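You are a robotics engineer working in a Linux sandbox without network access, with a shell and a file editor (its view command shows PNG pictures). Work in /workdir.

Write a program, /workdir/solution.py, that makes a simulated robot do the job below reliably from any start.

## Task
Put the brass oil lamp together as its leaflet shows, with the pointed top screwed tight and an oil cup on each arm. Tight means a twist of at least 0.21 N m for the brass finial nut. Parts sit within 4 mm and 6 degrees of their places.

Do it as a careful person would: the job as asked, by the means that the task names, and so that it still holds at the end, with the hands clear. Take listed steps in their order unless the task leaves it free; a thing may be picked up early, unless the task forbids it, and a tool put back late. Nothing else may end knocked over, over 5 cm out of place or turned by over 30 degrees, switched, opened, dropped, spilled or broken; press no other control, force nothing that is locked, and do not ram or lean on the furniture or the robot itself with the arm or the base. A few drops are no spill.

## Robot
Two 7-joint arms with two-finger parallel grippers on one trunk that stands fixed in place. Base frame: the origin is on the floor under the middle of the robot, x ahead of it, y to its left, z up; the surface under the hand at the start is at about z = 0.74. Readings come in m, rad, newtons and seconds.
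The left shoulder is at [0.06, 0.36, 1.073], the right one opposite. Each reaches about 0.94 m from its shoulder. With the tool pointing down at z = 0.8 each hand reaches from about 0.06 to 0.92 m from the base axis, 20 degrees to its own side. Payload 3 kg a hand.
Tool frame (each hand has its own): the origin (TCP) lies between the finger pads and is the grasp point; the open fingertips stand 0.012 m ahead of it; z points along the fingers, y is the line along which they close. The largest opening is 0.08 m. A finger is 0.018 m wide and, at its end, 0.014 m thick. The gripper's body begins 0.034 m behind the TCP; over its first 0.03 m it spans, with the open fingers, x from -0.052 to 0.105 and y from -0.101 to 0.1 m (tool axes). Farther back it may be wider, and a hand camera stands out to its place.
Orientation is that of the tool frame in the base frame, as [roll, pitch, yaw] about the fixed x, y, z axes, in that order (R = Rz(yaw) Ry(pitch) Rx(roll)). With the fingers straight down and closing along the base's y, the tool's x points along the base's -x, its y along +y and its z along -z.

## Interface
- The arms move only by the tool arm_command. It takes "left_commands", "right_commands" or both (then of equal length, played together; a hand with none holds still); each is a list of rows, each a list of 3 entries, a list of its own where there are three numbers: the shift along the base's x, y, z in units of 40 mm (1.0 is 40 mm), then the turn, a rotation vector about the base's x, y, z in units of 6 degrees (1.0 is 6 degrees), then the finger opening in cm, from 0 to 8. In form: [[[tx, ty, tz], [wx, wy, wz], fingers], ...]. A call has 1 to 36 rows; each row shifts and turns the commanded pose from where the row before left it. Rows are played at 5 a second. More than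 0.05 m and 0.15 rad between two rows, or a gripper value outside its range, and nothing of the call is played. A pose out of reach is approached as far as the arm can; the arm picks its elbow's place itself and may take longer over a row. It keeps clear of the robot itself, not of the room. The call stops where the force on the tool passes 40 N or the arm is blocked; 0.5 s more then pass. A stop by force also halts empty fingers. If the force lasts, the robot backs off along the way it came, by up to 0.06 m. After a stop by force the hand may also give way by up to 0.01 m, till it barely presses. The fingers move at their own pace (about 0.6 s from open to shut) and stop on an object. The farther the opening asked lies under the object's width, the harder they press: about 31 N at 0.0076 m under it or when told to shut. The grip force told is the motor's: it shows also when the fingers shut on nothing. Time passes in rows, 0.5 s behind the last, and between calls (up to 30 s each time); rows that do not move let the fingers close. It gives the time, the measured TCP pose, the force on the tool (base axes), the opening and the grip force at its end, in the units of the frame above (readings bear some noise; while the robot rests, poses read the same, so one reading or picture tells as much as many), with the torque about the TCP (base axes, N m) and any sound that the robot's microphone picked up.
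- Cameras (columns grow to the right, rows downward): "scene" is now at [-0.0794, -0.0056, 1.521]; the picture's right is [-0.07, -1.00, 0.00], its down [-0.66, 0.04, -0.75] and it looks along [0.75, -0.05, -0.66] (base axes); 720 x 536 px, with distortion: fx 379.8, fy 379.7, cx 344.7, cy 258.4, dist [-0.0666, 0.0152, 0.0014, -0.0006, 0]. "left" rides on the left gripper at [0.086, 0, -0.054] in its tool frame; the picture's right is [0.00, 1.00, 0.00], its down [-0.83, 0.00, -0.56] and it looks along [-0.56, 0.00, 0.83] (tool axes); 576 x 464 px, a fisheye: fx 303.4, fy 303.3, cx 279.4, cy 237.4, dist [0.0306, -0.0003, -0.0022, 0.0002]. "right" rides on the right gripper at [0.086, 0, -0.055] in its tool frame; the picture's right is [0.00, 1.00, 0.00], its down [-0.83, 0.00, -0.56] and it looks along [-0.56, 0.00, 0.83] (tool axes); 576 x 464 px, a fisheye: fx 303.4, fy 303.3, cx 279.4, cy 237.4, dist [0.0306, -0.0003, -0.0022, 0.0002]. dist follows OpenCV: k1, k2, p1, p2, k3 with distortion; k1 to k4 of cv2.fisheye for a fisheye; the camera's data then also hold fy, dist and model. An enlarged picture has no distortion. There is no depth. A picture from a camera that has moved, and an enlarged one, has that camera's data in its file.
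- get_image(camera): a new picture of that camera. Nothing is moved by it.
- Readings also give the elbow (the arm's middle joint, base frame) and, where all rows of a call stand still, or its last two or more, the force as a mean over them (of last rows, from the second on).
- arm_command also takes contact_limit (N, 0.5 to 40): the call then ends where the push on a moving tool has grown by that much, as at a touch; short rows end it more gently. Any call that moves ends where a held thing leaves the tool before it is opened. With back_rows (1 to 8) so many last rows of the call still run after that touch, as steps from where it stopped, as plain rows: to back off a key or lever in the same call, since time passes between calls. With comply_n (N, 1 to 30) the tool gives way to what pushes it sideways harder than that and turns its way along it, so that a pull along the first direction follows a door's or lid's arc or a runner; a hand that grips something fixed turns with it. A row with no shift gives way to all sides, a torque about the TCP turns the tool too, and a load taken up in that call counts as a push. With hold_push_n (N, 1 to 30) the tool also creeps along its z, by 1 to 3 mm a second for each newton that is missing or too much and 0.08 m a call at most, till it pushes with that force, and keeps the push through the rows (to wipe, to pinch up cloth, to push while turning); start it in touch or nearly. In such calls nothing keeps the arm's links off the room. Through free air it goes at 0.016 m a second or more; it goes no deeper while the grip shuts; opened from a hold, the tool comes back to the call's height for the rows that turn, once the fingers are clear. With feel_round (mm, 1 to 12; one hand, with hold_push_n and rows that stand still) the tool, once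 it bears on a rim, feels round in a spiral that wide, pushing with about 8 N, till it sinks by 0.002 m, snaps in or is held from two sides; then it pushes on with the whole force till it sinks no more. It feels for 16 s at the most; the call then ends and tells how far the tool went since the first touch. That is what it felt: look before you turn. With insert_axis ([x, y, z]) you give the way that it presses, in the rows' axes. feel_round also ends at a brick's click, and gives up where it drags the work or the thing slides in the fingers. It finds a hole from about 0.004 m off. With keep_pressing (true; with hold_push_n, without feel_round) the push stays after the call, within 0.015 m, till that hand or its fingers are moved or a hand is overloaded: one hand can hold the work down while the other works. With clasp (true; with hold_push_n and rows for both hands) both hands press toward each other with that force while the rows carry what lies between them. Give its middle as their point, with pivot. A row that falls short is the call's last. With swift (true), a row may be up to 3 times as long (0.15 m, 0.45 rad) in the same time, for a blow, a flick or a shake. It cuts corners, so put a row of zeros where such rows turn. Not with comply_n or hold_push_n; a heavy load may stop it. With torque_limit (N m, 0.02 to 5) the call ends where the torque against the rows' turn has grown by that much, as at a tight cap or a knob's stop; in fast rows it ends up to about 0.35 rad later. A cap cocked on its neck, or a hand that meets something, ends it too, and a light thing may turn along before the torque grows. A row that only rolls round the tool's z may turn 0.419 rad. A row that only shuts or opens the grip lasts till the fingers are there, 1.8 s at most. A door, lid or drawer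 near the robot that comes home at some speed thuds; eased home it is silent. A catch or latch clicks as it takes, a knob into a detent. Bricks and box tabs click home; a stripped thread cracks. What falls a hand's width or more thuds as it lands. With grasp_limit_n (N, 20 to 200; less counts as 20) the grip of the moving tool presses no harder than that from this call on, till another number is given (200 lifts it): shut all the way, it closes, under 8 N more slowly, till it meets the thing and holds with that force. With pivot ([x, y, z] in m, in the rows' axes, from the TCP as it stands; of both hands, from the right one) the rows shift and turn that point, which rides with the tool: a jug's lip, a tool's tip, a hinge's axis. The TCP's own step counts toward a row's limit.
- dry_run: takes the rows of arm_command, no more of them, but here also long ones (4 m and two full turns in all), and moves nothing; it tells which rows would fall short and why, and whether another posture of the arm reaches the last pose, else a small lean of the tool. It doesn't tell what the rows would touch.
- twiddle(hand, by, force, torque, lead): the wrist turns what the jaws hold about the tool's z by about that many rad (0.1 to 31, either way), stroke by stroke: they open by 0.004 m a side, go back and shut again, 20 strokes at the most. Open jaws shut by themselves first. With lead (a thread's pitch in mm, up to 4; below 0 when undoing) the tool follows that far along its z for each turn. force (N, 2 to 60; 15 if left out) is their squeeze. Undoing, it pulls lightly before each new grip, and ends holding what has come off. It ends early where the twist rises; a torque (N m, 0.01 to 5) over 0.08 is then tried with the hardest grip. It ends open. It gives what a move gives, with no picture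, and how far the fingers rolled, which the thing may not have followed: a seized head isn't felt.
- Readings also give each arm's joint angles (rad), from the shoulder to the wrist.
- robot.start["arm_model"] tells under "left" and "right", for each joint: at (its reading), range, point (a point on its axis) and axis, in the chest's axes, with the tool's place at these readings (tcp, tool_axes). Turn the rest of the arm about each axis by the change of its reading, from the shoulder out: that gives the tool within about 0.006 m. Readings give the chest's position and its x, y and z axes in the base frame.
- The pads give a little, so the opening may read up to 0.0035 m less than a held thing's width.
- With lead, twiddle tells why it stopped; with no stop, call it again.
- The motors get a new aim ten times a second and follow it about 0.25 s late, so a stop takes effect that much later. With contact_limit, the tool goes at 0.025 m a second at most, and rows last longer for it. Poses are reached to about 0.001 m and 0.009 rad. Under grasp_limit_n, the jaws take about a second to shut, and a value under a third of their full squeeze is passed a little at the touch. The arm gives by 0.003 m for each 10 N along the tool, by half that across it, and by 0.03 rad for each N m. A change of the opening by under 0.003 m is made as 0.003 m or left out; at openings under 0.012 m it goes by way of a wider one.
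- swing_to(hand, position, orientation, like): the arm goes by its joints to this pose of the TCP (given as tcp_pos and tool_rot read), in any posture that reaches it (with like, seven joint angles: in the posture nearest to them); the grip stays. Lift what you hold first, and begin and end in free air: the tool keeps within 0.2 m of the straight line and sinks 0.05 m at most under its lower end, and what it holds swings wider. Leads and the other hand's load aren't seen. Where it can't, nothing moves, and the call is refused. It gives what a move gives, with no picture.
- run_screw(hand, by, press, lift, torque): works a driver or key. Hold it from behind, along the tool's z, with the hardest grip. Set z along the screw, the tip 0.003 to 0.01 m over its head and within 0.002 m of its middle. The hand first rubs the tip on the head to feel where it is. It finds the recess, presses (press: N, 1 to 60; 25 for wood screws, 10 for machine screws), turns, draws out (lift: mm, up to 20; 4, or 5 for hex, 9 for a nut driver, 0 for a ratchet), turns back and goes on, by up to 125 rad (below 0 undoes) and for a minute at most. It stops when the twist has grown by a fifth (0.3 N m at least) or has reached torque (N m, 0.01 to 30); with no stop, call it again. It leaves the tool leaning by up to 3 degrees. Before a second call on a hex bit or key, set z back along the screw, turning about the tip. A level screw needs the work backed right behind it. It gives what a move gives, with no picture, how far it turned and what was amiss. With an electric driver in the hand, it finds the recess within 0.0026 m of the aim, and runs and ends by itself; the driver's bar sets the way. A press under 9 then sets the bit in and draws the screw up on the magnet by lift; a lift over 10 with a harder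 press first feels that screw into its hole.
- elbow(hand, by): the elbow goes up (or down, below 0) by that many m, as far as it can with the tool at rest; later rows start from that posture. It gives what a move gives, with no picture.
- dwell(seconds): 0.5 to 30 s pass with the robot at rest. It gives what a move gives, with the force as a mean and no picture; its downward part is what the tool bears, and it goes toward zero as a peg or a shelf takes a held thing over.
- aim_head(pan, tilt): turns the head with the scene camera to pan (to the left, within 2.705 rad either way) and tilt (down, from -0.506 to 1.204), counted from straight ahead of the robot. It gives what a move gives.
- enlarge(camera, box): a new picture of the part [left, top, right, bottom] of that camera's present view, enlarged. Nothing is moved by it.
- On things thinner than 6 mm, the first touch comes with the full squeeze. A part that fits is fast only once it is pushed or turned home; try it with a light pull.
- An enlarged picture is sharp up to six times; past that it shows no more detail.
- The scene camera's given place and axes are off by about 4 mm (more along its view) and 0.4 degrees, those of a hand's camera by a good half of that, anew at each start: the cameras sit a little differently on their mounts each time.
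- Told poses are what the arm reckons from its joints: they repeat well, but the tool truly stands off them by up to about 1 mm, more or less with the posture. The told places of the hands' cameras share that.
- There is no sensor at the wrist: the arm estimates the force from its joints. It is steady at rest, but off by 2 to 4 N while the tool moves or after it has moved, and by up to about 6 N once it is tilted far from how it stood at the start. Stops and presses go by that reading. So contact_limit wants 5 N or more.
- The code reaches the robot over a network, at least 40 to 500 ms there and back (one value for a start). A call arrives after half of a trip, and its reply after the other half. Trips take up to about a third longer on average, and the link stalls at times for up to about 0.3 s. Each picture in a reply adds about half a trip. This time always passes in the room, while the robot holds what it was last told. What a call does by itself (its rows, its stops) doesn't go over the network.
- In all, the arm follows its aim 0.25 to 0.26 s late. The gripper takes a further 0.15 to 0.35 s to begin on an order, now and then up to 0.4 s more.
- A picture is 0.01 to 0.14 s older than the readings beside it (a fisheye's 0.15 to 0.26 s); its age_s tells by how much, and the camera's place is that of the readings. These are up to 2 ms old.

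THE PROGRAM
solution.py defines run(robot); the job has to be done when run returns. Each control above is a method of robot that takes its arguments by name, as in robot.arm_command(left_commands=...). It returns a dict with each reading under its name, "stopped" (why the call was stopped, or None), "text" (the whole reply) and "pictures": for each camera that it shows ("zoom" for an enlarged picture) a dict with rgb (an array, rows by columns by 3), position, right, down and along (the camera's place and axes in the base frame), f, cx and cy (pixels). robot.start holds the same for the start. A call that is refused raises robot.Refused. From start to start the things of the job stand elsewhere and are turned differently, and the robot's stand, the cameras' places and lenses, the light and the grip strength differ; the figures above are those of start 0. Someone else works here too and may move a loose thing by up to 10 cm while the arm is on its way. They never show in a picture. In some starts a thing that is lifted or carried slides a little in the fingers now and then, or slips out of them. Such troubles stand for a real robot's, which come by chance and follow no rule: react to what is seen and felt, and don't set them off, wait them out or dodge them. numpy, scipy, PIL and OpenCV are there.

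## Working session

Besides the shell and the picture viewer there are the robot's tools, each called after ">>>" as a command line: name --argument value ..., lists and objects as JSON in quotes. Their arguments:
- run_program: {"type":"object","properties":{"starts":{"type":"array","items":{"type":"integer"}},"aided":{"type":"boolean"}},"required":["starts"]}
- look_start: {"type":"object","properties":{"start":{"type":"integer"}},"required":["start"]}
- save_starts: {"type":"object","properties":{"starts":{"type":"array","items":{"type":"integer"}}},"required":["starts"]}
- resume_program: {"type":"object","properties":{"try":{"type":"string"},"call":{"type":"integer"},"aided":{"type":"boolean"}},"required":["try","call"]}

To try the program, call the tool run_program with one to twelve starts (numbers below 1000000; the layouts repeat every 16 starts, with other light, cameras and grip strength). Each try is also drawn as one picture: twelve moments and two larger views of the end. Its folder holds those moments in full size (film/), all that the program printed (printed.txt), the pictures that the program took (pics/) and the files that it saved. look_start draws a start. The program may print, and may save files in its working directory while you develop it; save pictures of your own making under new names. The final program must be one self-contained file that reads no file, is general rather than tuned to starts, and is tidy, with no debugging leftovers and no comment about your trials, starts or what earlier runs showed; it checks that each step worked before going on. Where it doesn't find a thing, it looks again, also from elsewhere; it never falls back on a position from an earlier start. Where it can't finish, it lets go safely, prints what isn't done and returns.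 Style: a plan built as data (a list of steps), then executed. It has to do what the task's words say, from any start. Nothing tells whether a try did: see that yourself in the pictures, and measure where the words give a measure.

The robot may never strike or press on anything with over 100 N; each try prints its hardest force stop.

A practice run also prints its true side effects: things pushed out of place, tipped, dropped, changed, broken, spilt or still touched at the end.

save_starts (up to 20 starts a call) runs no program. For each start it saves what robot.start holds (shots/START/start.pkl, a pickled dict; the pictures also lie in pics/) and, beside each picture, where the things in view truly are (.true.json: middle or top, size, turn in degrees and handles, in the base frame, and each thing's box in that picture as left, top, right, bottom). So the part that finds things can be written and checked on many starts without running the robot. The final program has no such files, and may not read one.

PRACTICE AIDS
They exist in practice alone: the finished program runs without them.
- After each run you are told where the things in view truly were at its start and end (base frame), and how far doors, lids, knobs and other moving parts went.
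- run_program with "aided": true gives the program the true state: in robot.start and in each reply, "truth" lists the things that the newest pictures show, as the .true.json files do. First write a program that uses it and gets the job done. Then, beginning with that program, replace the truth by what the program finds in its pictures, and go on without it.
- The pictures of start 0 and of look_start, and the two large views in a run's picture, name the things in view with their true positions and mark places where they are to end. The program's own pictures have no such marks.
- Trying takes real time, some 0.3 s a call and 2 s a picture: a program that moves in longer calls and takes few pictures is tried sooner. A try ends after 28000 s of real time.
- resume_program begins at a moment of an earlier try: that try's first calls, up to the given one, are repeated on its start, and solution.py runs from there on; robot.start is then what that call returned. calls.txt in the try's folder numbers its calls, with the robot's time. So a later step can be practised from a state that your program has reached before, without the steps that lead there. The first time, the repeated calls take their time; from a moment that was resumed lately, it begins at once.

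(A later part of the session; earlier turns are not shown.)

View /workdir/runs/041_start5020/film.png

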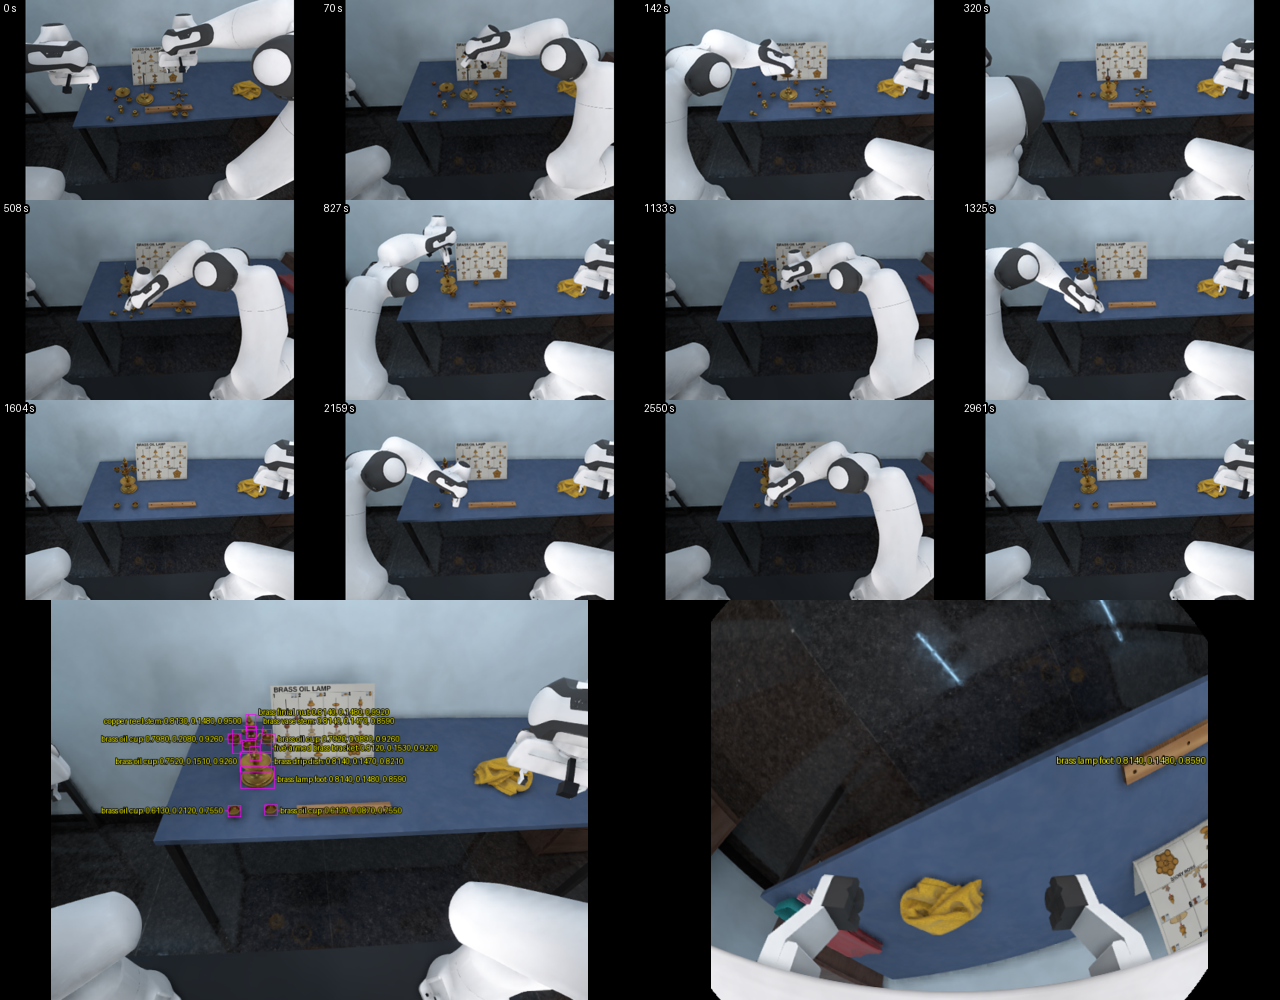

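View /workdir/runs/041_start5042/film.png

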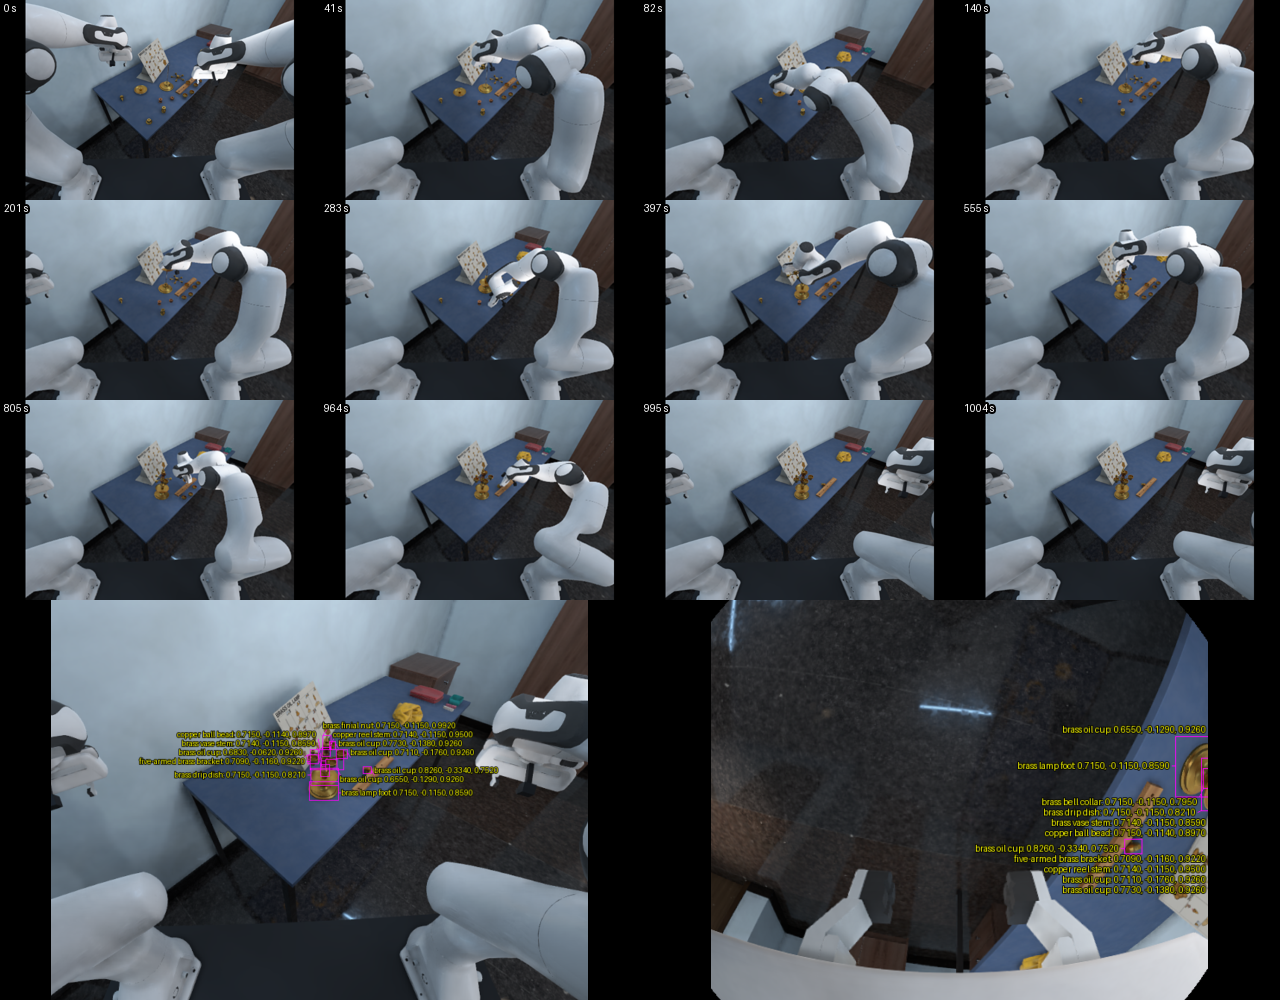

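```bash
cd /workdir; cp solution.py w/final_041.py; cp -r w/src w/src_bak41; for r in 5020 5042 5028; do ls runs/041_start$r/pics | grep png | wc -l; done; ls runs/041_start5020/pics | grep png | head -70 | tr '\n' ' ' | sed 's/.png//g'; echo; ls runs/041_start5042/pics | grep png | tail -45 | tr '\n' ' '| sed 's/.png//g'; cat runs/041_start5042/pics/$(ls runs/041_start5042/pics | grep json | tail -1) | tr -d ' \n' | cut -c1-500
```

```text
239
120
93
000_left 000_right 000_scene 008_scene 009_zoom 010_zoom 013_right 020_right 024_right 028_right 032_right 041_right 049_left 055_left 059_left 062_left 066_left 075_left 084_right 090_right 095_right 098_right 1002_left 1007_left 1012_right 1017_right 1022_right 1027_left 102_right 1032_left 1038_left 1042_right 1047_right 1052_right 1057_left 1062_left 1069_left 1072_right 1077_right 1083_right 1087_left 1092_left 1098_left 110_right 117_left 122_left 127_left 130_left 133_left 141_left 147_right 154_right 160_right 166_left 173_left 178_left 184_left 191_right 197_right 203_right 208_left 214_left 217_left 220_left 223_left 229_left 232_left 237_left 240_left 243_left 
329_right 331_right 337_right 340_right 345_right 348_right 354_right 357_right 362_right 365_right 370_right 377_scene 378_zoom 379_zoom 380_zoom 382_right 387_right 390_right 395_right 399_right 404_right 407_right 412_right 415_right 419_right 427_scene 428_zoom 429_zoom 430_zoom 432_scene 433_zoom 434_zoom 435_zoom 437_scene 438_zoom 439_zoom 440_zoom 442_scene 443_zoom 444_zoom 445_zoom 447_scene 448_zoom 449_zoom 450_zoom {"position":[-0.0816,-0.0041,1.5166],"right":[-0.0495,-0.9988,0.0],"down":[-0.702,0.0348,-0.7113],"along":[0.7104,-0.0352,-0.7029],"f":898.6,"cx":124.0,"cy":230.0,"age_s":0.117}
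```

```bash
cd /workdir && ls && ls w && wc -l w/src/* && ls -d runs/* 2>/dev/null | tail -20
```

```text
pics
runs
shots
solution.py
start0
w
a.png
base0.py
build.sh
debug.py
dv.py
e.py
e1.py
e2.py
e3.py
e4.py
e5.py
e6.py
e7.py
ed.py
final_033.py
final_041.py
h.py
lg.sh
lib.py
mk.sh
mm.py
mock.py
mont.py
ms.sh
nw.py
o1.txt
o2.txt
optshape.py
rail.py
rect.py
rs.sh
sc0.png
sc1.png
sc2.png
sc3.png
src
src_bak28
src_bak33
src_bak41
st.py
stress.py
t.py
t1.py
t2.py
t3.py
t4.py
t5.py
t6.py
t7.py
t8.py
t_detect.py
tl.py
tl2.py
tp.py
tpall.sh
tr.py
x1.py
z0.png
z1.png
    96 w/src/10_geometry.py
   262 w/src/20_shapes.py
   411 w/src/30_vision.py
   158 w/src/40_arm.py
   295 w/src/50_hand.py
   161 w/src/60_room.py
   213 w/src/70_choices.py
   526 w/src/80_skills.py
    68 w/src/90_plan.py
  2190 total
runs/036_start5017
runs/037_start12
runs/038_start12
runs/039_start12
runs/039_start2
runs/039_start7
runs/040_start2
runs/040_start7
runs/041_start5018
runs/041_start5019
runs/041_start5020
runs/041_start5021
runs/041_start5022
runs/041_start5023
runs/041_start5024
runs/041_start5025
runs/041_start5026
runs/041_start5027
runs/041_start5028
runs/041_start5042
```

```bash
cd /workdir && cat w/src/80_skills*
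```

```text
# ------------------------------------------------------------------ the work

TIGHT_TORQUE = 0.21     # N m
TORQUE_MARGIN = 0.035
HIDDEN = 0.025          # a part that the lamp hinders by this much can hardly be taken
# Where a part is tried on the rod or in a socket, one try after another: forward and to the left.
NUDGES = np.array([0 * X, 0 * X, -X, X, Y, -Y]) * 2.5 * MM


class Workshop:
    """The robot at its table, and all that it can do there."""

    def __init__(self, robot):
        self.link = Link(robot)
        self.head, self.room = Head(self.link), Room()
        self.hands = [Hand(self.link, side) for side in ("left", "right")]
        self.inspected = False

    # -- looking

    def park(self, *hands):
        for hand in hands:
            if length(hand.stance - hand.berth) > 0.03:
                hand.travel(hand.berth, self.room)
            if hand.drift[UPPER_ARM] > 0.15:
                hand.swing(hand.berth)

    def go(self, hand, stance):
        self.park(*(other for other in self.hands if other is not hand))
        if hand.drift[UPPER_ARM] > 90 * DEG and not hand.held:
            self.park(hand)
        hand.travel(stance, self.room)

    def survey(self, wanted=None):
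        """With the arms out of the way, look over the lamp and the whole table."""
        room = self.room
        self.park(*self.hands)
        overview = self.head.overview()
        first, lamp_seen = room.lamp is None, False
        if not first:
            around = room.lamp.place + grid([-0.16, 0.16], [-0.18, 0.18], [0, 0.2])
            view = self.head.close_up(overview, around)
            lamp_seen = room.lamp.sight(view)
            if lamp_seen:
                room.lamp.review(view)
        for sides in ([-0.13, 0.52], [-0.62, 0.03]):
            half = grid([0.55, 1.1], sides, [TABLE_Z, TABLE_Z + 0.06])
            view = self.head.close_up(overview, np.vstack([half, [0.3, 0, TABLE_Z]]))
            lamp_seen = first or lamp_seen or room.lamp.sight(view, reach=0.22)
            room.update(view, wanted=wanted)
        room.spots, room.fixed = furniture(overview, room.loose + room.built)
        if first:
            misfit = room.misfit([hand.first_view for hand in self.hands])
            self.head.offset += misfit
            room.shift(misfit)
        if not lamp_seen:
            raise Setback("the lamp is not to be seen standing on the table")

    def search(self, found, kind):
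        """Look with the head, then with the hands from several places, until something is found."""
        wanted = None if kind is FOOT else kind
        if not found():
            self.survey(wanted)
        for x, y in ((0.66, 0.28), (0.76, 0.12), (0.62, -0.06), (0.42, 0.1)):
            for hand in self.hands:
                if not found():
                    place = np.array([x, -y * hand.inward, 1.08])
                    self.go(hand, stances_at(place, hand.bearing(place), -4 * DEG))
                    self.look_about(hand, place, wanted, 0.55)
        if not found():
            raise Setback(f"the {kind.name} is nowhere to be seen")
        return found()

    def find_foot(self):
        self.search(lambda: self.room.lamp, FOOT)

    def look_about(self, hand, place, wanted, radius=0.14):
        """Take note of the parts that a hand's camera shows around a place."""
        return self.room.update(hand.look(), lambda points: length(points - place) < radius, wanted)

    def look_at_lamp(self, hand):
        """Take a picture of the lamp; returns it, or None if the lamp turns out to have moved."""
        lamp, view = self.room.lamp, hand.look()
        before = carry(lamp.pose, X * ARM_LENGTH), lamp.place
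        if not lamp.sight(view):
            self.survey()
            return None
        shift = length(np.subtract(before, (carry(lamp.pose, X * ARM_LENGTH), lamp.place))).max()
        return view if shift < 0.012 else None

    def inspect(self):
        self.survey()
        self.inspected = len(self.room.lamp.cups) == len(SOCKETS)

    # -- taking parts

    def reach_for(self, grasp, ways):
        """Bring the fingers to a part; returns the grasp as a closer look has corrected it, or
        None if that look calls for another plan."""
        hand, room, expected = grasp.hand, self.room, grasp.thing
        hand.opening = grasp.opening
        self.go(hand, backed_off(grasp.stance))
        found = self.look_about(hand, expected.middle, expected.kind)
        same = [thing for thing in found if thing.kind is expected.kind
                and length(thing.middle - expected.middle) < 0.025]
        if not same and expected in room.loose:
            room.loose.remove(expected)
        alike = [(new.cost + turn / (4 * DEG), new) for thing in same for new in ways(hand, room, thing)
                 if (turn := length(wrap(new.stance[3:] - grasp.stance[3:]))) < 17 * DEG]
        if not alike:
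            return None
        grasp = min(alike, key=lambda option: option[0])[1]
        hand.move(backed_off(grasp.stance, 0.05))
        hand.feel(grasp.stance)
        if hand.short_of(grasp.stance) > 5 * MM:
            raise Setback(f"the fingers met something on their way to the {expected.kind.name}")
        room.loose.remove(grasp.thing)
        return grasp

    @staticmethod
    def grip(grasp):
        hand, kind = grasp.hand, grasp.thing.kind
        hand.shut()
        if not 3 * MM < hand.gap < grasp.opening - 0.012:
            raise Setback(f"the fingers did not get hold of the {kind.name}")
        held = in_hand(grasp.thing, hand.tool)
        held = turned(held, rot(between(held[:3, 2], held[:3, 2] * [1, 0, 1])), PAD)
        hand.held = Thing(kind, shifted(held, -held[1, 3] * Y))

    def lift(self, hand):
        """Raise the held part, away from the table's edge, and look at it."""
        raised = moved(hand.stance, Z * 0.018)
        ends = moved(raised, Z * 0.03 + 0.025 * spun(X, YAWS[::2, 0]))
        strain, space = hand.assess(ends, self.room.obstacles(), hand.gap, hand.load)
        costs = strain + 20 * ramp(space, 0.03, -0.02) ** 2 + 5 * self.room.brink(ends)
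        end = cheapest(ends, costs, f"lift the {hand.held.kind.name}")
        hand.move(raised, end, pace=0.008, slop=0.02)
        hand.see_load(hand.look())

    @staticmethod
    def let_go(hand, spare=SPARE_OPENING):
        hand.open(hand.gap + spare)
        distances = np.array([0.065, 0.05, 0.035, 0.02])
        retreats = backed_off(hand.stance, distances[:, None])
        reachable = np.isfinite(hand.posture(retreats)[0]) | (distances == distances[-1])
        hand.move(retreats[reachable][0], slop=0.03)

    def set_down(self, hand):
        """Put the held part on the table, and see how it has come to lie."""
        kind = hand.held.kind
        own_job = kind is not CUP and hand.distance(self.room.lamp.place) < 0.86
        stance = cheapest(*table_places(hand, self.room, hand if own_job else self.lamp_hand),
                          f"put the {kind.name} down")
        self.go(hand, moved(stance, Z * 0.04))
        hand.feel(stance, force=6)
        self.let_go(hand, 2 * SPARE_OPENING)
        self.look_about(hand, stance[:3], kind)

    def draw_nearer(self, grasp):
        """Slide a part over the table, pinched or under the fingertips, to where it is handier."""
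        hand, thing, room = grasp.hand, grasp.thing, self.room
        if grasp.opening:
            self.grip(grasp)
        else:
            hand.feel(moved(hand.stance, Z * -4 * MM), force=6, pace=CREEPING)
        ways = spun(X, hand.bearing(hand.stance) + YAWS[:, 0])
        shifts = ways * np.linspace(0.02, 0.09, 6)[:, None, None]
        tracks = moved(hand.stance, shifts + Z * (2 * MM if hand.held else -1.2 * MM))
        obstacles = room.obstacles(keep=lambda points: thing.shape.distance(points) > 4 * MM)
        load = thing.shape.placed(inverse(hand.tool))
        costs = hand.cost(tracks, obstacles, hand.gap + SPARE_OPENING, load)
        brink, space = room.brink(thing.middle + shifts), room.elbow_room(thing.middle + shifts)
        possible = np.isfinite(np.cumsum(costs, 0)) & (brink < max(0.7, room.brink(thing.middle)))
        costs += (60 * np.maximum(hand.distance(tracks), EASY_REACH) + 2 * brink
                  + 3 * ramp(space - thing.kind.radius, 0.07, 0) ** 2)
        end = cheapest(tracks, np.where(possible, costs, np.inf), f"slide the {thing.kind.name} free")
        hand.feel(end, force=14)
        self.let_go(hand, 2 * SPARE_OPENING * bool(hand.held))
        self.look_about(hand, end[:3], thing.kind)

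    def rate_grasps(self, thing):
        """All grasps of a part with their costs: to take it to its place, and to regrasp it."""
        direct, indirect, places = [], [], socket_places if thing.kind is CUP else rod_places
        for hand in self.hands:
            options = grasps(hand, self.room, thing)
            if options:
                placing = places(hand, self.room, thing.kind, PLACING_TILTS)[1]
                placing = np.minimum(placing.reshape(-1, len(PLACING_TILTS)).min(0), 1e3)
            for grasp in options:
                tilt = grasp.upright_tilt
                direct.append((grasp.cost + np.interp(tilt, PLACING_TILTS, placing, 1e3, 1e3), grasp))
                lean = abs(tilt - np.clip(tilt, -45 * DEG, 33 * DEG))
                indirect.append((grasp.cost + lean / (4 * DEG), grasp))
        return [option for option in direct if option[0] < 60], indirect

    def pick_up(self, options):
        """Lift a part in the best of some rated grasps; returns the hand, or None if it has moved."""
        chosen = min(options, key=lambda option: option[0])[1]
        try:
            if grasp := self.reach_for(chosen, grasps):
                self.grip(grasp)
                self.lift(grasp.hand)
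        except Setback:
            self.room.mishaps.append(chosen.stance)
            raise
        return grasp and grasp.hand

    def rearrange(self, things, options):
        """Put or slide one of some parts to a better place; returns whether any is within reach."""
        if options:
            if hand := self.pick_up(options):
                self.set_down(hand)
            return True
        pinches = [grasp for hand in self.hands for thing in things
                   for grasp in fingertip_grasps(hand, self.room, thing)]
        chosen = min(pinches, key=lambda pinch: pinch.cost, default=None)
        if chosen and (grasp := self.reach_for(chosen, fingertip_grasps)):
            self.draw_nearer(grasp)
        return bool(pinches)

    def fetch(self, kind):
        """Take a part in a grasp that suits one of its places, regrasping it if need be."""
        def lying_about():
            things = [thing for thing in self.room.loose if thing.kind is kind]
            if kind is CUP:
                return sorted(things, key=lambda cup: -self.lamp_hand.distance(cup.middle))
            return sorted(things, key=lambda thing: -thing.support)[:1]

        for _ in range(8):
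            things, direct, indirect = self.search(lying_about, kind), [], []
            for thing in things:
                if not direct:
                    direct, more = self.rate_grasps(thing)
                    indirect = indirect or more
            if direct:
                if hand := self.pick_up(direct):
                    return hand
            elif (indirect and not things[0].upright) or not self.make_way(things[0]):
                if not self.rearrange(things, indirect):
                    raise Setback(f"the {kind.name} is out of reach")
        raise Setback(f"no grasp of the {kind.name} suits its place")

    # -- the lamp's place

    @property
    def lamp_hand(self):
        return min(self.hands, key=lambda hand: hand.distance(self.room.lamp.place))

    def stretch(self, places):
        """How far the nearer hand has to reach to places; the one beside the cups is preferred."""
        cups = [thing.middle for thing in self.room.loose if thing.kind is CUP] or [self.room.lamp.place]
        beside, other = sorted(self.hands, key=lambda hand: hand.distance(np.mean(cups, 0)))
        return np.minimum(beside.distance(places), other.distance(places) + 0.022)

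    def awkwardness(self, places, wanted):
        """By how much a lamp at these places is too far off, or in the way, for the work left."""
        stretch = self.stretch(places)
        total = (0.7 * np.maximum(stretch - 0.7, 0) + 2 * np.maximum(stretch - 0.73, 0)
                 + sum(np.maximum(hand.distance(places) - 0.81, 0) for hand in self.hands)
                 + 0.03 * self.room.brink(places))
        for thing in self.room.loose:
            by = hindrance(self.hands, self.room, thing, places)
            if thing is wanted:
                total += 4 * by + 15 * np.maximum(by - HIDDEN / 2, 0)
            total += (0.15 if needs_swivel(thing.kind) else 0.7) * by
        return total

    def better_stands(self, wanted):
        """Some handier places to which the lamp can go in a straight line, the best one first."""
        room, here = self.room, self.room.lamp.place
        spots = np.vstack([here, room.spots[length(room.spots - here) < 0.2]])
        tracks = here + (spots - here) * np.linspace(0, 1, 12)[:, None, None]
        space = room.elbow_room(tracks, lamp=False) - FOOT.radius
        costs = self.awkwardness(spots, wanted) + 0.13 * length(spots - here)
        gain = costs[0] - costs - 0.01 * ramp(space[-1], 0.04, 0.01)
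        worthwhile = (gain > 0.008) & (space.min(0) > min(0.012, space[0, 0] - MM))
        return spots[worthwhile][np.argsort(-gain[worthwhile])][:48:4]

    def lamp_move(self, wanted=None):
        """The hand, its stance and the goal for drawing the lamp to a handier place; or None."""
        room, lamp = self.room, self.room.lamp
        for goal in self.better_stands(wanted) if BRACKET not in lamp.stack else []:
            grips = {hand: lamp_grips(hand, room, goal - lamp.place) for hand in self.hands}
            hand = min(self.hands, key=lambda hand: grips[hand][1].min())
            if np.isfinite(grips[hand][1]).any():
                return hand, cheapest(*grips[hand], "move the lamp"), goal
        return None

    def make_way(self, wanted):
        """Draw the lamp out of the way of a wanted part; returns whether there is a better place."""
        if move := self.lamp_move(wanted):
            self.room.lamp.settled = False
            self.draw_lamp(*move)
        return bool(move)

    def bring_out_hidden(self):
        """Work at freeing a part that the lamp would hide at its goal; False if there is none."""
        room, lamp = self.room, self.room.lamp
        for thing in [thing for thing in room.loose if thing.kind not in lamp.stack
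                      and hindrance(self.hands, room, thing, lamp.goal[None])[0] > HIDDEN]:
            options = self.rate_grasps(thing)[1]
            if (not options and self.make_way(thing)) or self.rearrange([thing], options):
                return True
        return False

    def settle_lamp(self):
        """Stand the lamp within easy reach; with the bracket on, it cannot be moved any more."""
        lamp = self.room.lamp
        for rounds_left in range(5, -1, -1):
            move = self.lamp_move()
            lamp.goal = move[-1] if move else lamp.place
            if not (rounds_left and self.bring_out_hidden()):
                break
        lamp.settled = not move or self.draw_lamp(*move)

    def draw_lamp(self, hand, stance, goal):
        """Take the lamp by its waist and slide it to a goal; returns False if it was not there."""
        lamp, hand.opening = self.room.lamp, WAIST_OPENING
        self.go(hand, backed_off(stance))
        if self.look_at_lamp(hand) is None:
            return False
        stance = stances_at(lamp.place + Z * WAIST, *stance[3:])
        hand.feel(stance)
        if hand.short_of(stance) > 5 * MM:
            raise Setback("the fingers met something on their way to the lamp")
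        hand.shut()
        if abs(hand.gap - 2 * (VASE if VASE in lamp.stack else ROD).radius) > 6 * MM:
            raise Setback("the fingers did not get hold of the lamp")
        hand.feel(moved(stance, goal - lamp.place), force=20)
        lamp.pose = shifted(lamp.pose, (hand.stance - stance)[:3] * [1, 1, 0])
        self.let_go(hand, WAIST_OPENING - hand.gap)
        self.look_at_lamp(hand)
        return True

    # -- building

    def rod_bearing(self, hand, view):
        """The level direction across the line of sight, as long as the sighting is trusted, and
        the rod's coordinate along it; None if neither rod nor lamp is seen in its place."""
        lamp = self.room.lamp
        hand.see_load(view)
        across = unit(np.cross(Z, lamp.tip - view.eye))
        cover = hand.load.placed(hand.tool) + combined(lamp.things[1:])
        offset = rod_offset(view, lamp.tip, across, cover)
        if offset is not None:
            return np.r_[across, across @ lamp.tip + offset]
        return 0.3 * np.r_[across, across @ lamp.tip] if lamp.sight(view, reach=0.01) else None

    def line_up_on_rod(self, hand, nudge):
        """Bring the held part's bore over the rod's tip; returns False if the lamp has moved."""
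        room, lamp, kind = self.room, self.room.lamp, hand.held.kind
        stances, costs = rod_places(hand, room, kind, upright_tilt(hand.held.pose)[None])
        if kind.symmetry:
            # The bracket is turned so that even its farthest socket is well within reach.
            turns = (tool_at(stances) @ hand.held.pose)[..., :3, :3]
            sockets = carry(frame(lamp.place, turns), SOCKETS[:, :3, 3])
            costs = costs + 300 * self.stretch(sockets).max(-1)
        above = cheapest(stances, costs, f"put the {kind.name} on the rod")

        # The rod is sighted from both sides and from in front, which gives its distance too.
        asides = moved(above, grid([-0.03], [0.07, -0.07], [0.012]) @ about(Z, above[3]).T)
        asides = asides[np.isfinite(hand.cost(asides, room.obstacles(), hand.gap, hand.load))]
        first, *others = *sorted(asides, key=hand.short_of), above
        self.go(hand, first)
        hand.rest(1)
        view = self.look_at_lamp(hand)
        if view is None:
            return False
        bearings = [self.rod_bearing(hand, view)]
        for stance in [*others[:-1], self.over(hand, lamp.tip, above[3])]:
            hand.move(stance)
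            hand.rest(1)
            bearings.append(self.rod_bearing(hand, hand.look()))
        if any(bearing is None for bearing in bearings):
            return False
        across, coordinates = np.array(bearings)[:, :3], np.array(bearings)[:, 3]
        shift = np.linalg.solve(across.T @ across + 0.01 * np.eye(3),
                                across.T @ (coordinates - across @ lamp.tip))
        lamp.pose = shifted(lamp.pose, shift)
        hand.move(self.over(hand, lamp.tip + about(Z, above[3]) @ nudge, above[3]))
        return True

    @staticmethod
    def over(hand, target, yaw):
        """The stance that holds the part upright, its lower end just above a target."""
        return bringing(hand.held.pose[:3, 3], target + Z * HOVER, yaw, upright_tilt(hand.held.pose))

    @staticmethod
    def ease_down(hand, z, slop):
        """Lower a part along the rod, jiggling it where it catches; returns whether it got down."""
        goal, shares = at_height(hand.stance, z), np.linspace(0, 1, 9)
        for radius in np.array([0, 1.5, 2.2, 3]) * MM:
            if hand.stance[2] < z + slop:
                break
            if radius:
                circle = radius * spun(X, 2 * np.pi * shares) - np.outer(1 + shares, Z * MM)
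                hand.feel(*moved(at_height(goal, hand.stance[2]), circle), force=15)
            hand.feel(goal, force=8)
        return hand.stance[2] < z + slop

    def slide_down(self, hand):
        """Swivel the hand to the side of the threaded part, and bring that down to its seat."""
        kind, (yaw, tilt) = hand.held.kind, hand.stance[3:]
        pose, pivot = hand.tool @ hand.held.pose, carry(hand.held.pose, Z * hand.held.kind.bearing_z)
        tilts = np.r_[np.linspace(tilt, SIDE_TILT + DEG, 5)[1:], SIDE_TILT]
        hand.held = None        # from here on the rod guides the part, even if it slips
        hand.feel(*bringing(pivot, carry(hand.tool, pivot), yaw, tilts), force=15, pace=0.008)
        if hand.gap > kind.width / 2:
            stances, costs = descents(hand, self.room, kind, yaw)
            lowest = cheapest(stances, np.minimum(costs, 1e3 - stances[..., 2]), "lower the part")[2]
            seated = hand.stance[2] - pose[2, 3] + self.room.lamp.part(kind).pose[2, 3]
            self.ease_down(hand, max(seated + MM, lowest), 8 * MM)

    def thread(self, kind):
        """Put a part onto the rod and see that it sits in its place."""
        lamp, hand = self.room.lamp, self.fetch(kind)
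        seat = lamp.part(kind).pose[2, 3]
        for nudge in NUDGES:
            if not self.line_up_on_rod(hand, nudge):
                continue
            above = hand.stance
            on_tip = above[2] - HOVER
            lowest = max(lamp.tip[2] - (24 * MM if needs_swivel(kind) else DEEPEST),
                         on_tip - (lamp.tip[2] - seat) - 2 * MM)
            hand.feel(at_height(above, lowest), force=7, pace=CREEPING)
            if on_tip - hand.stance[2] > 2.3 * MM and self.ease_down(hand, lowest, 4.3 * MM):
                break
            hand.move(above, slop=0.02)
        else:
            raise Setback(f"the {kind.name} does not go onto the rod")
        spin = (hand.tool @ hand.held.pose)[:2, 0]
        if needs_swivel(kind):
            self.slide_down(hand)
        if kind.symmetry:
            lamp.pose = frame(lamp.place, about(Z, np.arctan2(spin[1], spin[0])))
        self.let_go(hand, kind.width + SPARE_OPENING - hand.gap)
        if lamp.evidence(hand.look(), lamp.part(kind)) < 0.4:
            raise Setback(f"the {kind.name} is not seen in its place")
        lamp.stack.append(kind)

    @staticmethod
    def twist_held(hand):
        """Turn the finial a little further; returns the torque that it then holds against."""
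        hand.shut()
        hand.play(np.zeros((4, 3)), np.tile(Z * -11 * DEG / 4, (4, 1)))
        gripped = hand.reading("ft_torque")[2]
        hand.open(FINIAL.width + 0.012)
        hand.rest()
        return gripped - hand.reading("ft_torque")[2]

    def screw_tight(self):
        """Run the finial down its thread, then tighten it until it bears the torque asked for."""
        lamp, hand = self.room.lamp, self.lamp_hand
        hand.opening = FINIAL.width + SPARE_OPENING
        yaw = hand.bearing(lamp.place) + hand.mid_yaw / 2
        self.go(hand, backed_off(stances_at(lamp.tip + Z * 0.02, yaw, 12 * DEG), 0.05))
        view = self.look_at_lamp(hand)
        if view is None:
            raise Setback("the lamp has moved")
        finial, support = max((fit(view, FINIAL, shifted(lamp.pose @ SEATS[FINIAL], Z * rise),
                                   (1.5, 1.5, 2, 0, 0, 0), combined(lamp.things[:-1]))
                               for rise in (0, THREAD_LENGTH)), key=lambda match: match[1])
        if support < 0.3:
            raise Setback("the finial is not seen on the rod")
        stance = stances_at(carry(finial, Z * (FINIAL.grip_z + MM)), yaw, 0)
        hand.move(backed_off(stance, 0.025))
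        hand.feel(stance)
        for _ in range(4):
            if self.link("twiddle", hand=hand.name, by=16, lead=THREAD_PITCH_MM,
                         torque=TIGHT_TORQUE + 2 * TORQUE_MARGIN)["stopped"]:
                break
        hand.open(FINIAL.width + 0.012)
        hand.move(stances_at(hand.stance, yaw + 55 * DEG, 0), pace=BRISK)
        # The fingers ride over the nut's corners, so only some twists meet its full resistance.
        firm_twists = itertools.accumulate(int(self.twist_held(hand) > TIGHT_TORQUE + TORQUE_MARGIN)
                                           for _ in range(12))
        tight = 2 in firm_twists
        hand.move(backed_off(hand.stance, 0.03), backed_off(hand.stance + [0, 0, 0, 0, 12 * DEG]))
        lamp.finial_rise = 0
        view = self.look_at_lamp(hand)
        if not tight or (view and lamp.evidence(view, lamp.part(FINIAL)) < 0.3):
            raise Setback("the finial is not tight yet")
        lamp.tight = True

    def fit_cup(self):
        """Put one cup into a free socket and see that it sits there."""
        room, lamp, hand = self.room, self.room.lamp, self.fetch(CUP)
        for nudge in NUDGES:
            above = cheapest(*socket_places(hand, room, CUP, upright_tilt(hand.held.pose)[None]),
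                             "put the cup in a socket")
            socket = min(range(len(SOCKETS)),
                         key=lambda index: length(lamp.cup(index).middle - above[:3]))
            self.go(hand, backed_off(above, 0.02))
            hand.rest(1)
            view = self.look_at_lamp(hand)
            if view is None:
                continue
            hand.see_load(view)
            seat = lamp.cup(socket).pose[:3, 3]
            above = self.over(hand, seat + Z * 11 * MM + about(Z, above[3]) @ nudge, above[3])
            hand.move(above)
            hand.feel(moved(above, Z * -(HOVER + 15 * MM)), force=6, pace=CREEPING)
            if 7.5 * MM < above[2] - hand.stance[2] - HOVER < 14.3 * MM:
                break
            hand.move(above, slop=0.02)
        else:
            raise Setback("the cup does not go into its socket")
        self.let_go(hand, 0.012)
        if lamp.evidence(hand.look(), lamp.cup(socket)) < 0.4:
            raise Setback("the cup is not seen in its socket")
        lamp.cups.add(socket)

    # -- after a setback

    def stand_back(self):
        """Put down whatever is held, open the hands and take them out of the way."""
        for hand in self.hands:
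            if hand.held:
                self.set_down(hand)
            elif length(hand.stance - hand.berth) > 0.03:
                hand.open(max(hand.gap + 0.01, 0.05))
                if hand.assess(hand.stance[None], self.room.obstacles(), hand.gap)[1] < 0.025:
                    hand.move(backed_off(hand.stance, 0.05), slop=0.05)
        self.park(*self.hands)
```

```bash
cd /workdir && cat w/src/70_choices* w/src/90_plan*
```

```text
# ------------------------------------------------------------------ choosing grasps and places

YAWS = np.arange(0, 360, 15)[:, None] * DEG
GRASP_TILTS = np.r_[-48:33:8, 36] * DEG
PLACING_TILTS = np.arange(-24, 57, 8) * DEG
SIDE_TILT = 54 * DEG        # from this tilt on, the rod passes the hand by
DEEPEST = 32 * MM           # otherwise the pads go this far below the rod's tip at most
SPARE_OPENING = 20 * MM
HOVER = 13 * MM             # how far above the rod or a socket a part is lined up
WAIST = 114 * MM            # drawn at this height, the lamp slides and does not tip
WAIST_OPENING = 65 * MM
EASY_REACH = 0.74           # from the shoulder, measured level


def in_hand(thing, tool):
    """A part's pose in the tool frame; of two like ends, the one toward the hand counts as its top."""
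    pose = inverse(tool) @ thing.pose
    upended = pose @ frame(Z * thing.kind.height, about(X, np.pi))
    return upended if thing.kind.reversible and pose[2, 2] > 0 else pose


@dataclass
class Grasp:
    hand: Hand
    thing: Thing
    stance: np.ndarray
    opening: float
    cost: float

    @property
    def upright_tilt(self):
        return upright_tilt(in_hand(self.thing, tool_at(self.stance)))


def cheapest(stances, costs, purpose):
    if not np.isfinite(costs).any():
        raise Setback(f"the hand finds no stance to {purpose}")
    return stances.reshape(-1, 5)[np.argmin(costs)]


def rated(hand, room, thing, stances, opening, extra=0, halo=4 * MM):
    """Those of some stances at which the open hand can come down round a part, as grasps.
    What seems to stand within a halo round the part is taken for the part or its shadow."""
    obstacles = room.obstacles(thing, keep=lambda points: thing.shape.distance(points) > halo)
    costs = hand.cost([stances, backed_off(stances)], obstacles, opening).max(0) + extra
    for failed in room.mishaps:
        costs += 8 * (length(wrap(stances - failed) * [20, 20, 20, 1, 0.3]) < 35 * DEG)
    fingers, surface = hand_shape(opening), thing.shape.surface
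    return [Grasp(hand, thing, stance, opening, cost)
            for stance, cost in zip(stances.reshape(-1, 5), costs.ravel())
            if np.isfinite(cost)
            and fingers.distance(carry(inverse(tool_at(stance)), surface)).min() > -MM]


def grasps(hand, room, thing):
    """The ways in which a hand can take a part across its axis."""
    kind, axis = thing.kind, thing.pose[:3, 2]
    height, width = (kind.grip_z, kind.width) if axis[2] > 0.75 else (kind.lying_grip_z, 2 * kind.radius)
    yaws, tilts = YAWS, GRASP_TILTS
    if kind.symmetry:
        yaws = np.arctan2(thing.pose[1, 0], thing.pose[0, 0]) + np.arange(0, 360, 36)[:, None] * DEG
    elif abs(axis[2]) < 0.95:
        yaws = np.arctan2(axis[1], axis[0]) + np.array([[0], [np.pi]])
        tilts = np.arange(-48, 41, 3) * DEG
    point = carry(thing.pose, Z * height)
    point[2] = max(point[2], TABLE_Z + max(15 * MM, height * thing.upright))
    if kind is COLLAR and thing.upright:
        # On its taper only the pads' lowest corners bear, so these go abreast of the axis.
        lead = (kind.grip_z - kind.bearing_z) * np.sin(45 * DEG - tilts) * (tilts > 20 * DEG)
        point = point + lead[:, None] * spun(X, yaws)
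    return rated(hand, room, thing, stances_at(point, yaws, tilts), width + SPARE_OPENING)


def fingertip_grasps(hand, room, thing):
    """Ways to pinch a far or hemmed-in part by its free side, or to set the shut fingers on a wide
    one's near edge, so as to slide it to where it can be taken properly."""
    kind, point, axis = thing.kind, thing.middle, thing.pose[:3, 2]
    heading, opening, halo = hand.bearing(point), min(2 * kind.radius + 0.035, 0.075), 4 * MM
    way = -spun(X, heading)
    if hand.distance(point) < EASY_REACH + 0.04:
        ways = spun(X, YAWS[:, 0])
        way, halo = ways[np.argmax(room.elbow_room(point + 0.04 * ways, without=thing))], 10 * MM
    if abs(axis[2]) < 0.95:
        heading = np.arctan2(axis[1], axis[0])
    height, short = max(15 * MM, kind.grip_z * thing.upright), np.arange(0, 19, 2)[:, None, None] * MM
    if 2 * kind.radius > opening:
        edge = min(thing.shape.surface, key=hand.distance)
        point, way, opening, height = edge + 12 * MM * unit(point - edge), Z, 0.0, 15 * MM
    stances = stances_at(np.r_[point[:2], TABLE_Z + height] + short[..., None] * way,
                         heading + YAWS[::2], np.array([-46, -24, 0, 16, 30, 34, 38]) * DEG)
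    return rated(hand, room, thing, stances, opening, short / (2 * MM), halo)


def girths(kind, heights):
    """The lamp's largest radius from some heights upward, by the time that a part is wanted."""
    lamp = Lamp(frame(Z * (TABLE_Z + 0.015)))
    lamp.stack, lamp.cups = STACK[:(STACK + [CUP]).index(kind)], range(len(SOCKETS) * (kind is CUP))
    points = combined(lamp.things).surface
    points = points[np.argsort(-points[:, 2])]
    return np.interp(-heights, -points[:, 2], np.maximum.accumulate(length(points[:, :2])), left=-1)


def clearances(hand, options, retreat, places):
    """For each of a hand's grasps of a part, the room that a lamp at each place would leave it."""
    stances = np.array([[grasp.stance, backed_off(grasp.stance, retreat)] for grasp in options])
    corners = hand_shape(options[0].opening).surface
    outline = np.vstack([corners * [1, share, 1] for share in (0, 0.5, 1)])
    links = hand.posture(stances.reshape(-1, 5))[1].reshape(len(options), 2, -1, 3)
    centres = np.concatenate([links, carry(tool_at(stances), outline)], 2).reshape(len(options), -1, 3)
    radii = np.tile(np.r_[hand.LINK_RADII + 0.01, np.full(len(outline), 2 * MM)], 2)
    needed = radii + girths(options[0].thing.kind, centres[..., 2] - radii)
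    return [np.min(cdist(places[:, :2], points[:, :2]) - need, 1)
            for points, need in zip(centres, needed)]


def hindrance(hands, room, thing, places):
    """By how much a lamp at these places would stand in the way of the hands that take a part."""
    bare, least = copy(room), np.full(len(places), 0.15)
    bare.lamp = None
    for ways, retreat, trouble in ((grasps, 0.07, 0), (fingertip_grasps, 0.1, 0.01)):
        options = {hand: ways(hand, bare, thing) for hand in hands}
        for hand in filter(options.get, hands):
            for grasp, space in zip(options[hand], clearances(hand, options[hand], retreat, places)):
                backward = thing.upright * ramp(grasp.stance[4], 10 * DEG, -30 * DEG)
                least = np.minimum(least, np.maximum(0.025 - space, 0) + trouble
                                   + 0.001 * grasp.cost + 0.02 * backward)
        if any(options.values()):
            break
    return least


def needs_swivel(kind):
    return kind in SEATS and SEATS[kind][2, 3] + kind.grip_z < ROD.height - DEEPEST - 0.02


def descents(hand, room, kind, yaws):
    """Side stances that bring a part down the rod to its seat or short of it, and their costs."""
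    short = np.array([0, 4, 9, 16, 25, 40, 60])[:, None, None] * MM
    stances = stances_at(carry(room.lamp.part(kind).pose, Z * kind.grip_z) + short[..., None] * Z,
                         yaws, SIDE_TILT)
    obstacles = room.obstacles(keep=lambda points: length((points - room.lamp.place)[:, :2]) > 0.035)
    costs = hand.cost([stances, backed_off(stances)], obstacles, kind.width + SPARE_OPENING).max(0)
    return stances, costs + np.sqrt(short / MM)


def rod_places(hand, room, kind, tilts):
    """The stances from which a part can be put onto the rod, by yaw and tilt, and their costs."""
    lamp, opening = room.lamp, kind.width + SPARE_OPENING
    above = stances_at(lamp.tip + Z * (HOVER + kind.grip_z), YAWS, tilts)
    obstacles = room.obstacles(keep=lambda points: length((points - lamp.place)[:, :2]) > 0.035)
    costs = hand.cost([above, at_height(above, lamp.tip[2] - 0.02)], obstacles, opening).max(0)
    if needs_swivel(kind):
        costs += descents(hand, room, kind, YAWS)[1].min(0) + np.abs(tilts - 36 * DEG) / (7 * DEG)
        costs = np.where(tilts > -DEG, costs, np.inf)
    else:
        costs += np.abs(tilts - (8 if kind is FINIAL else 16) * DEG) / (20 * DEG)
    return above, np.where(tilts < 46 * DEG, costs, np.inf)


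def socket_places(hand, room, kind, tilts):
    """The stances from which a cup can be put into a free socket, and their costs."""
    stances, costs = [], []
    for socket in set(range(len(SOCKETS))) - room.lamp.cups:
        seat = room.lamp.cup(socket).pose[:3, 3]
        seated = stances_at(seat + Z * kind.grip_z, YAWS, tilts)
        obstacles = room.obstacles(keep=lambda points: (length(points - seat) > 0.05)
                                   | (points[:, 2] > seat[2] + 0.015))
        stances.append(moved(seated, Z * (HOVER + 11 * MM)))
        at_work, withdrawn, coming = hand.cost(
            [seated, backed_off(seated), backed_off(stances[-1], 0.02)], obstacles, kind.width + 0.012)
        # Sockets far from both shoulders come first: cups beside them would leave no room to lean.
        can_wait = 8 * ramp(hand.distance(seat * [[1, 1, 1], [1, -1, 1]]).min(), 0.79, 0.77)
        costs.append(np.maximum(at_work, coming) + np.minimum(withdrawn, 12) / 3 + can_wait)
    return np.array(stances), np.array(costs)


def lamp_grips(hand, room, shift):
    """Side stances in which a hand can draw the lamp over the table, and their costs."""
    stances = stances_at(room.lamp.place + Z * WAIST, YAWS, np.array([60, 66, 72, -72]) * DEG)
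    ends = moved(stances, shift)
    taking = hand.cost([stances, backed_off(stances)], room.obstacles(), WAIST_OPENING)
    drawing = hand.cost([moved(stances, shift / 2), ends, backed_off(ends)],
                        room.obstacles(lamp=False), WAIST_OPENING)
    return stances, taking.max(0) + drawing.max(0)


def table_places(hand, room, taker):
    """Stances that put the held part down for a taker, as upright as can be, and their costs."""
    held = hand.held
    space = room.elbow_room(room.spots) - held.kind.radius
    unease = (8 * ramp(space, 0.09, 0.01) ** 2 + 30 * np.maximum(hand.distance(room.spots) - 0.68, 0)
              + 80 * np.maximum(taker.distance(room.spots) - EASY_REACH, 0)
              + 8 * length(room.spots[:, :2] - [0.64, 0]) + 3 * room.brink(room.spots)
              + 2 * room.near_lamp(room.spots) + 8 * ramp(length(room.spots - room.lamp.goal), 0.2, 0.1))
    chosen = np.argsort(unease)[:72:12]

    tilts = np.arange(-51, 43, 3) * DEG
    tilts[np.abs(tilts - upright_tilt(held.pose)) < 1.5 * DEG] = upright_tilt(held.pose)
    tools = tool_at(stances_at(np.zeros(3), YAWS[::2], tilts))
    axes = (tools @ held.pose)[..., :3, 2]
    lean = np.arccos(np.clip(axes[..., 2], -1, 1))
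    # A part that cannot be stood up at once is laid down with its top toward the robot.
    attitude = np.where(lean < 30 * DEG, lean / (4 * DEG),
                        np.where(np.abs(lean - 103 * DEG) < 4 * DEG, 24 + 4 * axes[..., 0], np.inf))
    height = np.maximum(-carry(tools, held.shape.surface)[..., 2].min(-1), 15 * MM)
    usable = np.isfinite(attitude)
    stances = stances_at(room.spots[chosen, None, None] + height[..., None] * Z, YAWS[::2], tilts)
    stances = stances[:, usable]
    costs = hand.cost([stances, backed_off(stances), moved(stances, Z * 0.04)], room.obstacles(),
                      hand.gap + 2 * SPARE_OPENING, hand.load).max(0)
    return stances, costs + attitude[usable] + unease[chosen, None]


# ------------------------------------------------------------------ the plan

@dataclass(frozen=True)
class Step:
    goal: str
    action: Callable[[Workshop], None]
    done: Callable[[Workshop], bool]


def on_lamp(test):
    return lambda shop: shop.room.lamp is not None and test(shop.room.lamp)


def threading(kind):
    return Step(f"put the {kind.name} on the rod", lambda shop: shop.thread(kind),
                on_lamp(lambda lamp: kind in lamp.stack))


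def fitting_cup(number):
    return Step(f"put oil cup {number} on its arm", Workshop.fit_cup,
                on_lamp(lambda lamp: len(lamp.cups) >= number))


PLAN = [
    Step("find the lamp's foot", Workshop.find_foot, on_lamp(lambda lamp: True)),
    threading(COLLAR),
    threading(DISH),
    threading(VASE),
    threading(BEAD),
    Step("draw the lamp within easy reach", Workshop.settle_lamp,
         on_lamp(lambda lamp: lamp.settled or BRACKET in lamp.stack)),
    threading(BRACKET),
    threading(REEL),
    threading(FINIAL),
    Step("screw the finial tight", Workshop.screw_tight, on_lamp(lambda lamp: lamp.tight)),
    *(fitting_cup(number) for number in range(1, len(SOCKETS) + 1)),
    Step("stand back and check the lamp", Workshop.inspect, lambda shop: shop.inspected),
]
TRIES_PER_STEP = 6
TROUBLES = (Setback, ValueError, IndexError, RuntimeError, cv2.error)   # the latter from odd pictures


def run(robot):
    shop, tries, unsure = Workshop(robot), Counter(), False
    while pending := [step for step in PLAN if not step.done(shop)]:
        step = pending[0]
        if tries[step] >= TRIES_PER_STEP:
            break
        try:
            if unsure:
                shop.stand_back()
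                shop.survey()
                unsure = False
            else:
                print(f"Next: {step.goal}.")
                tries[step] += 1
                step.action(shop)
        except TROUBLES as setback:
            print(f"Setback: {setback}.")
            tries[step] += unsure
            unsure = True
    if pending:
        with suppress(*TROUBLES):
            shop.stand_back()
        print("Not done: " + "; ".join(step.goal for step in pending) + ".")
    else:
        print("The lamp is assembled.")
```

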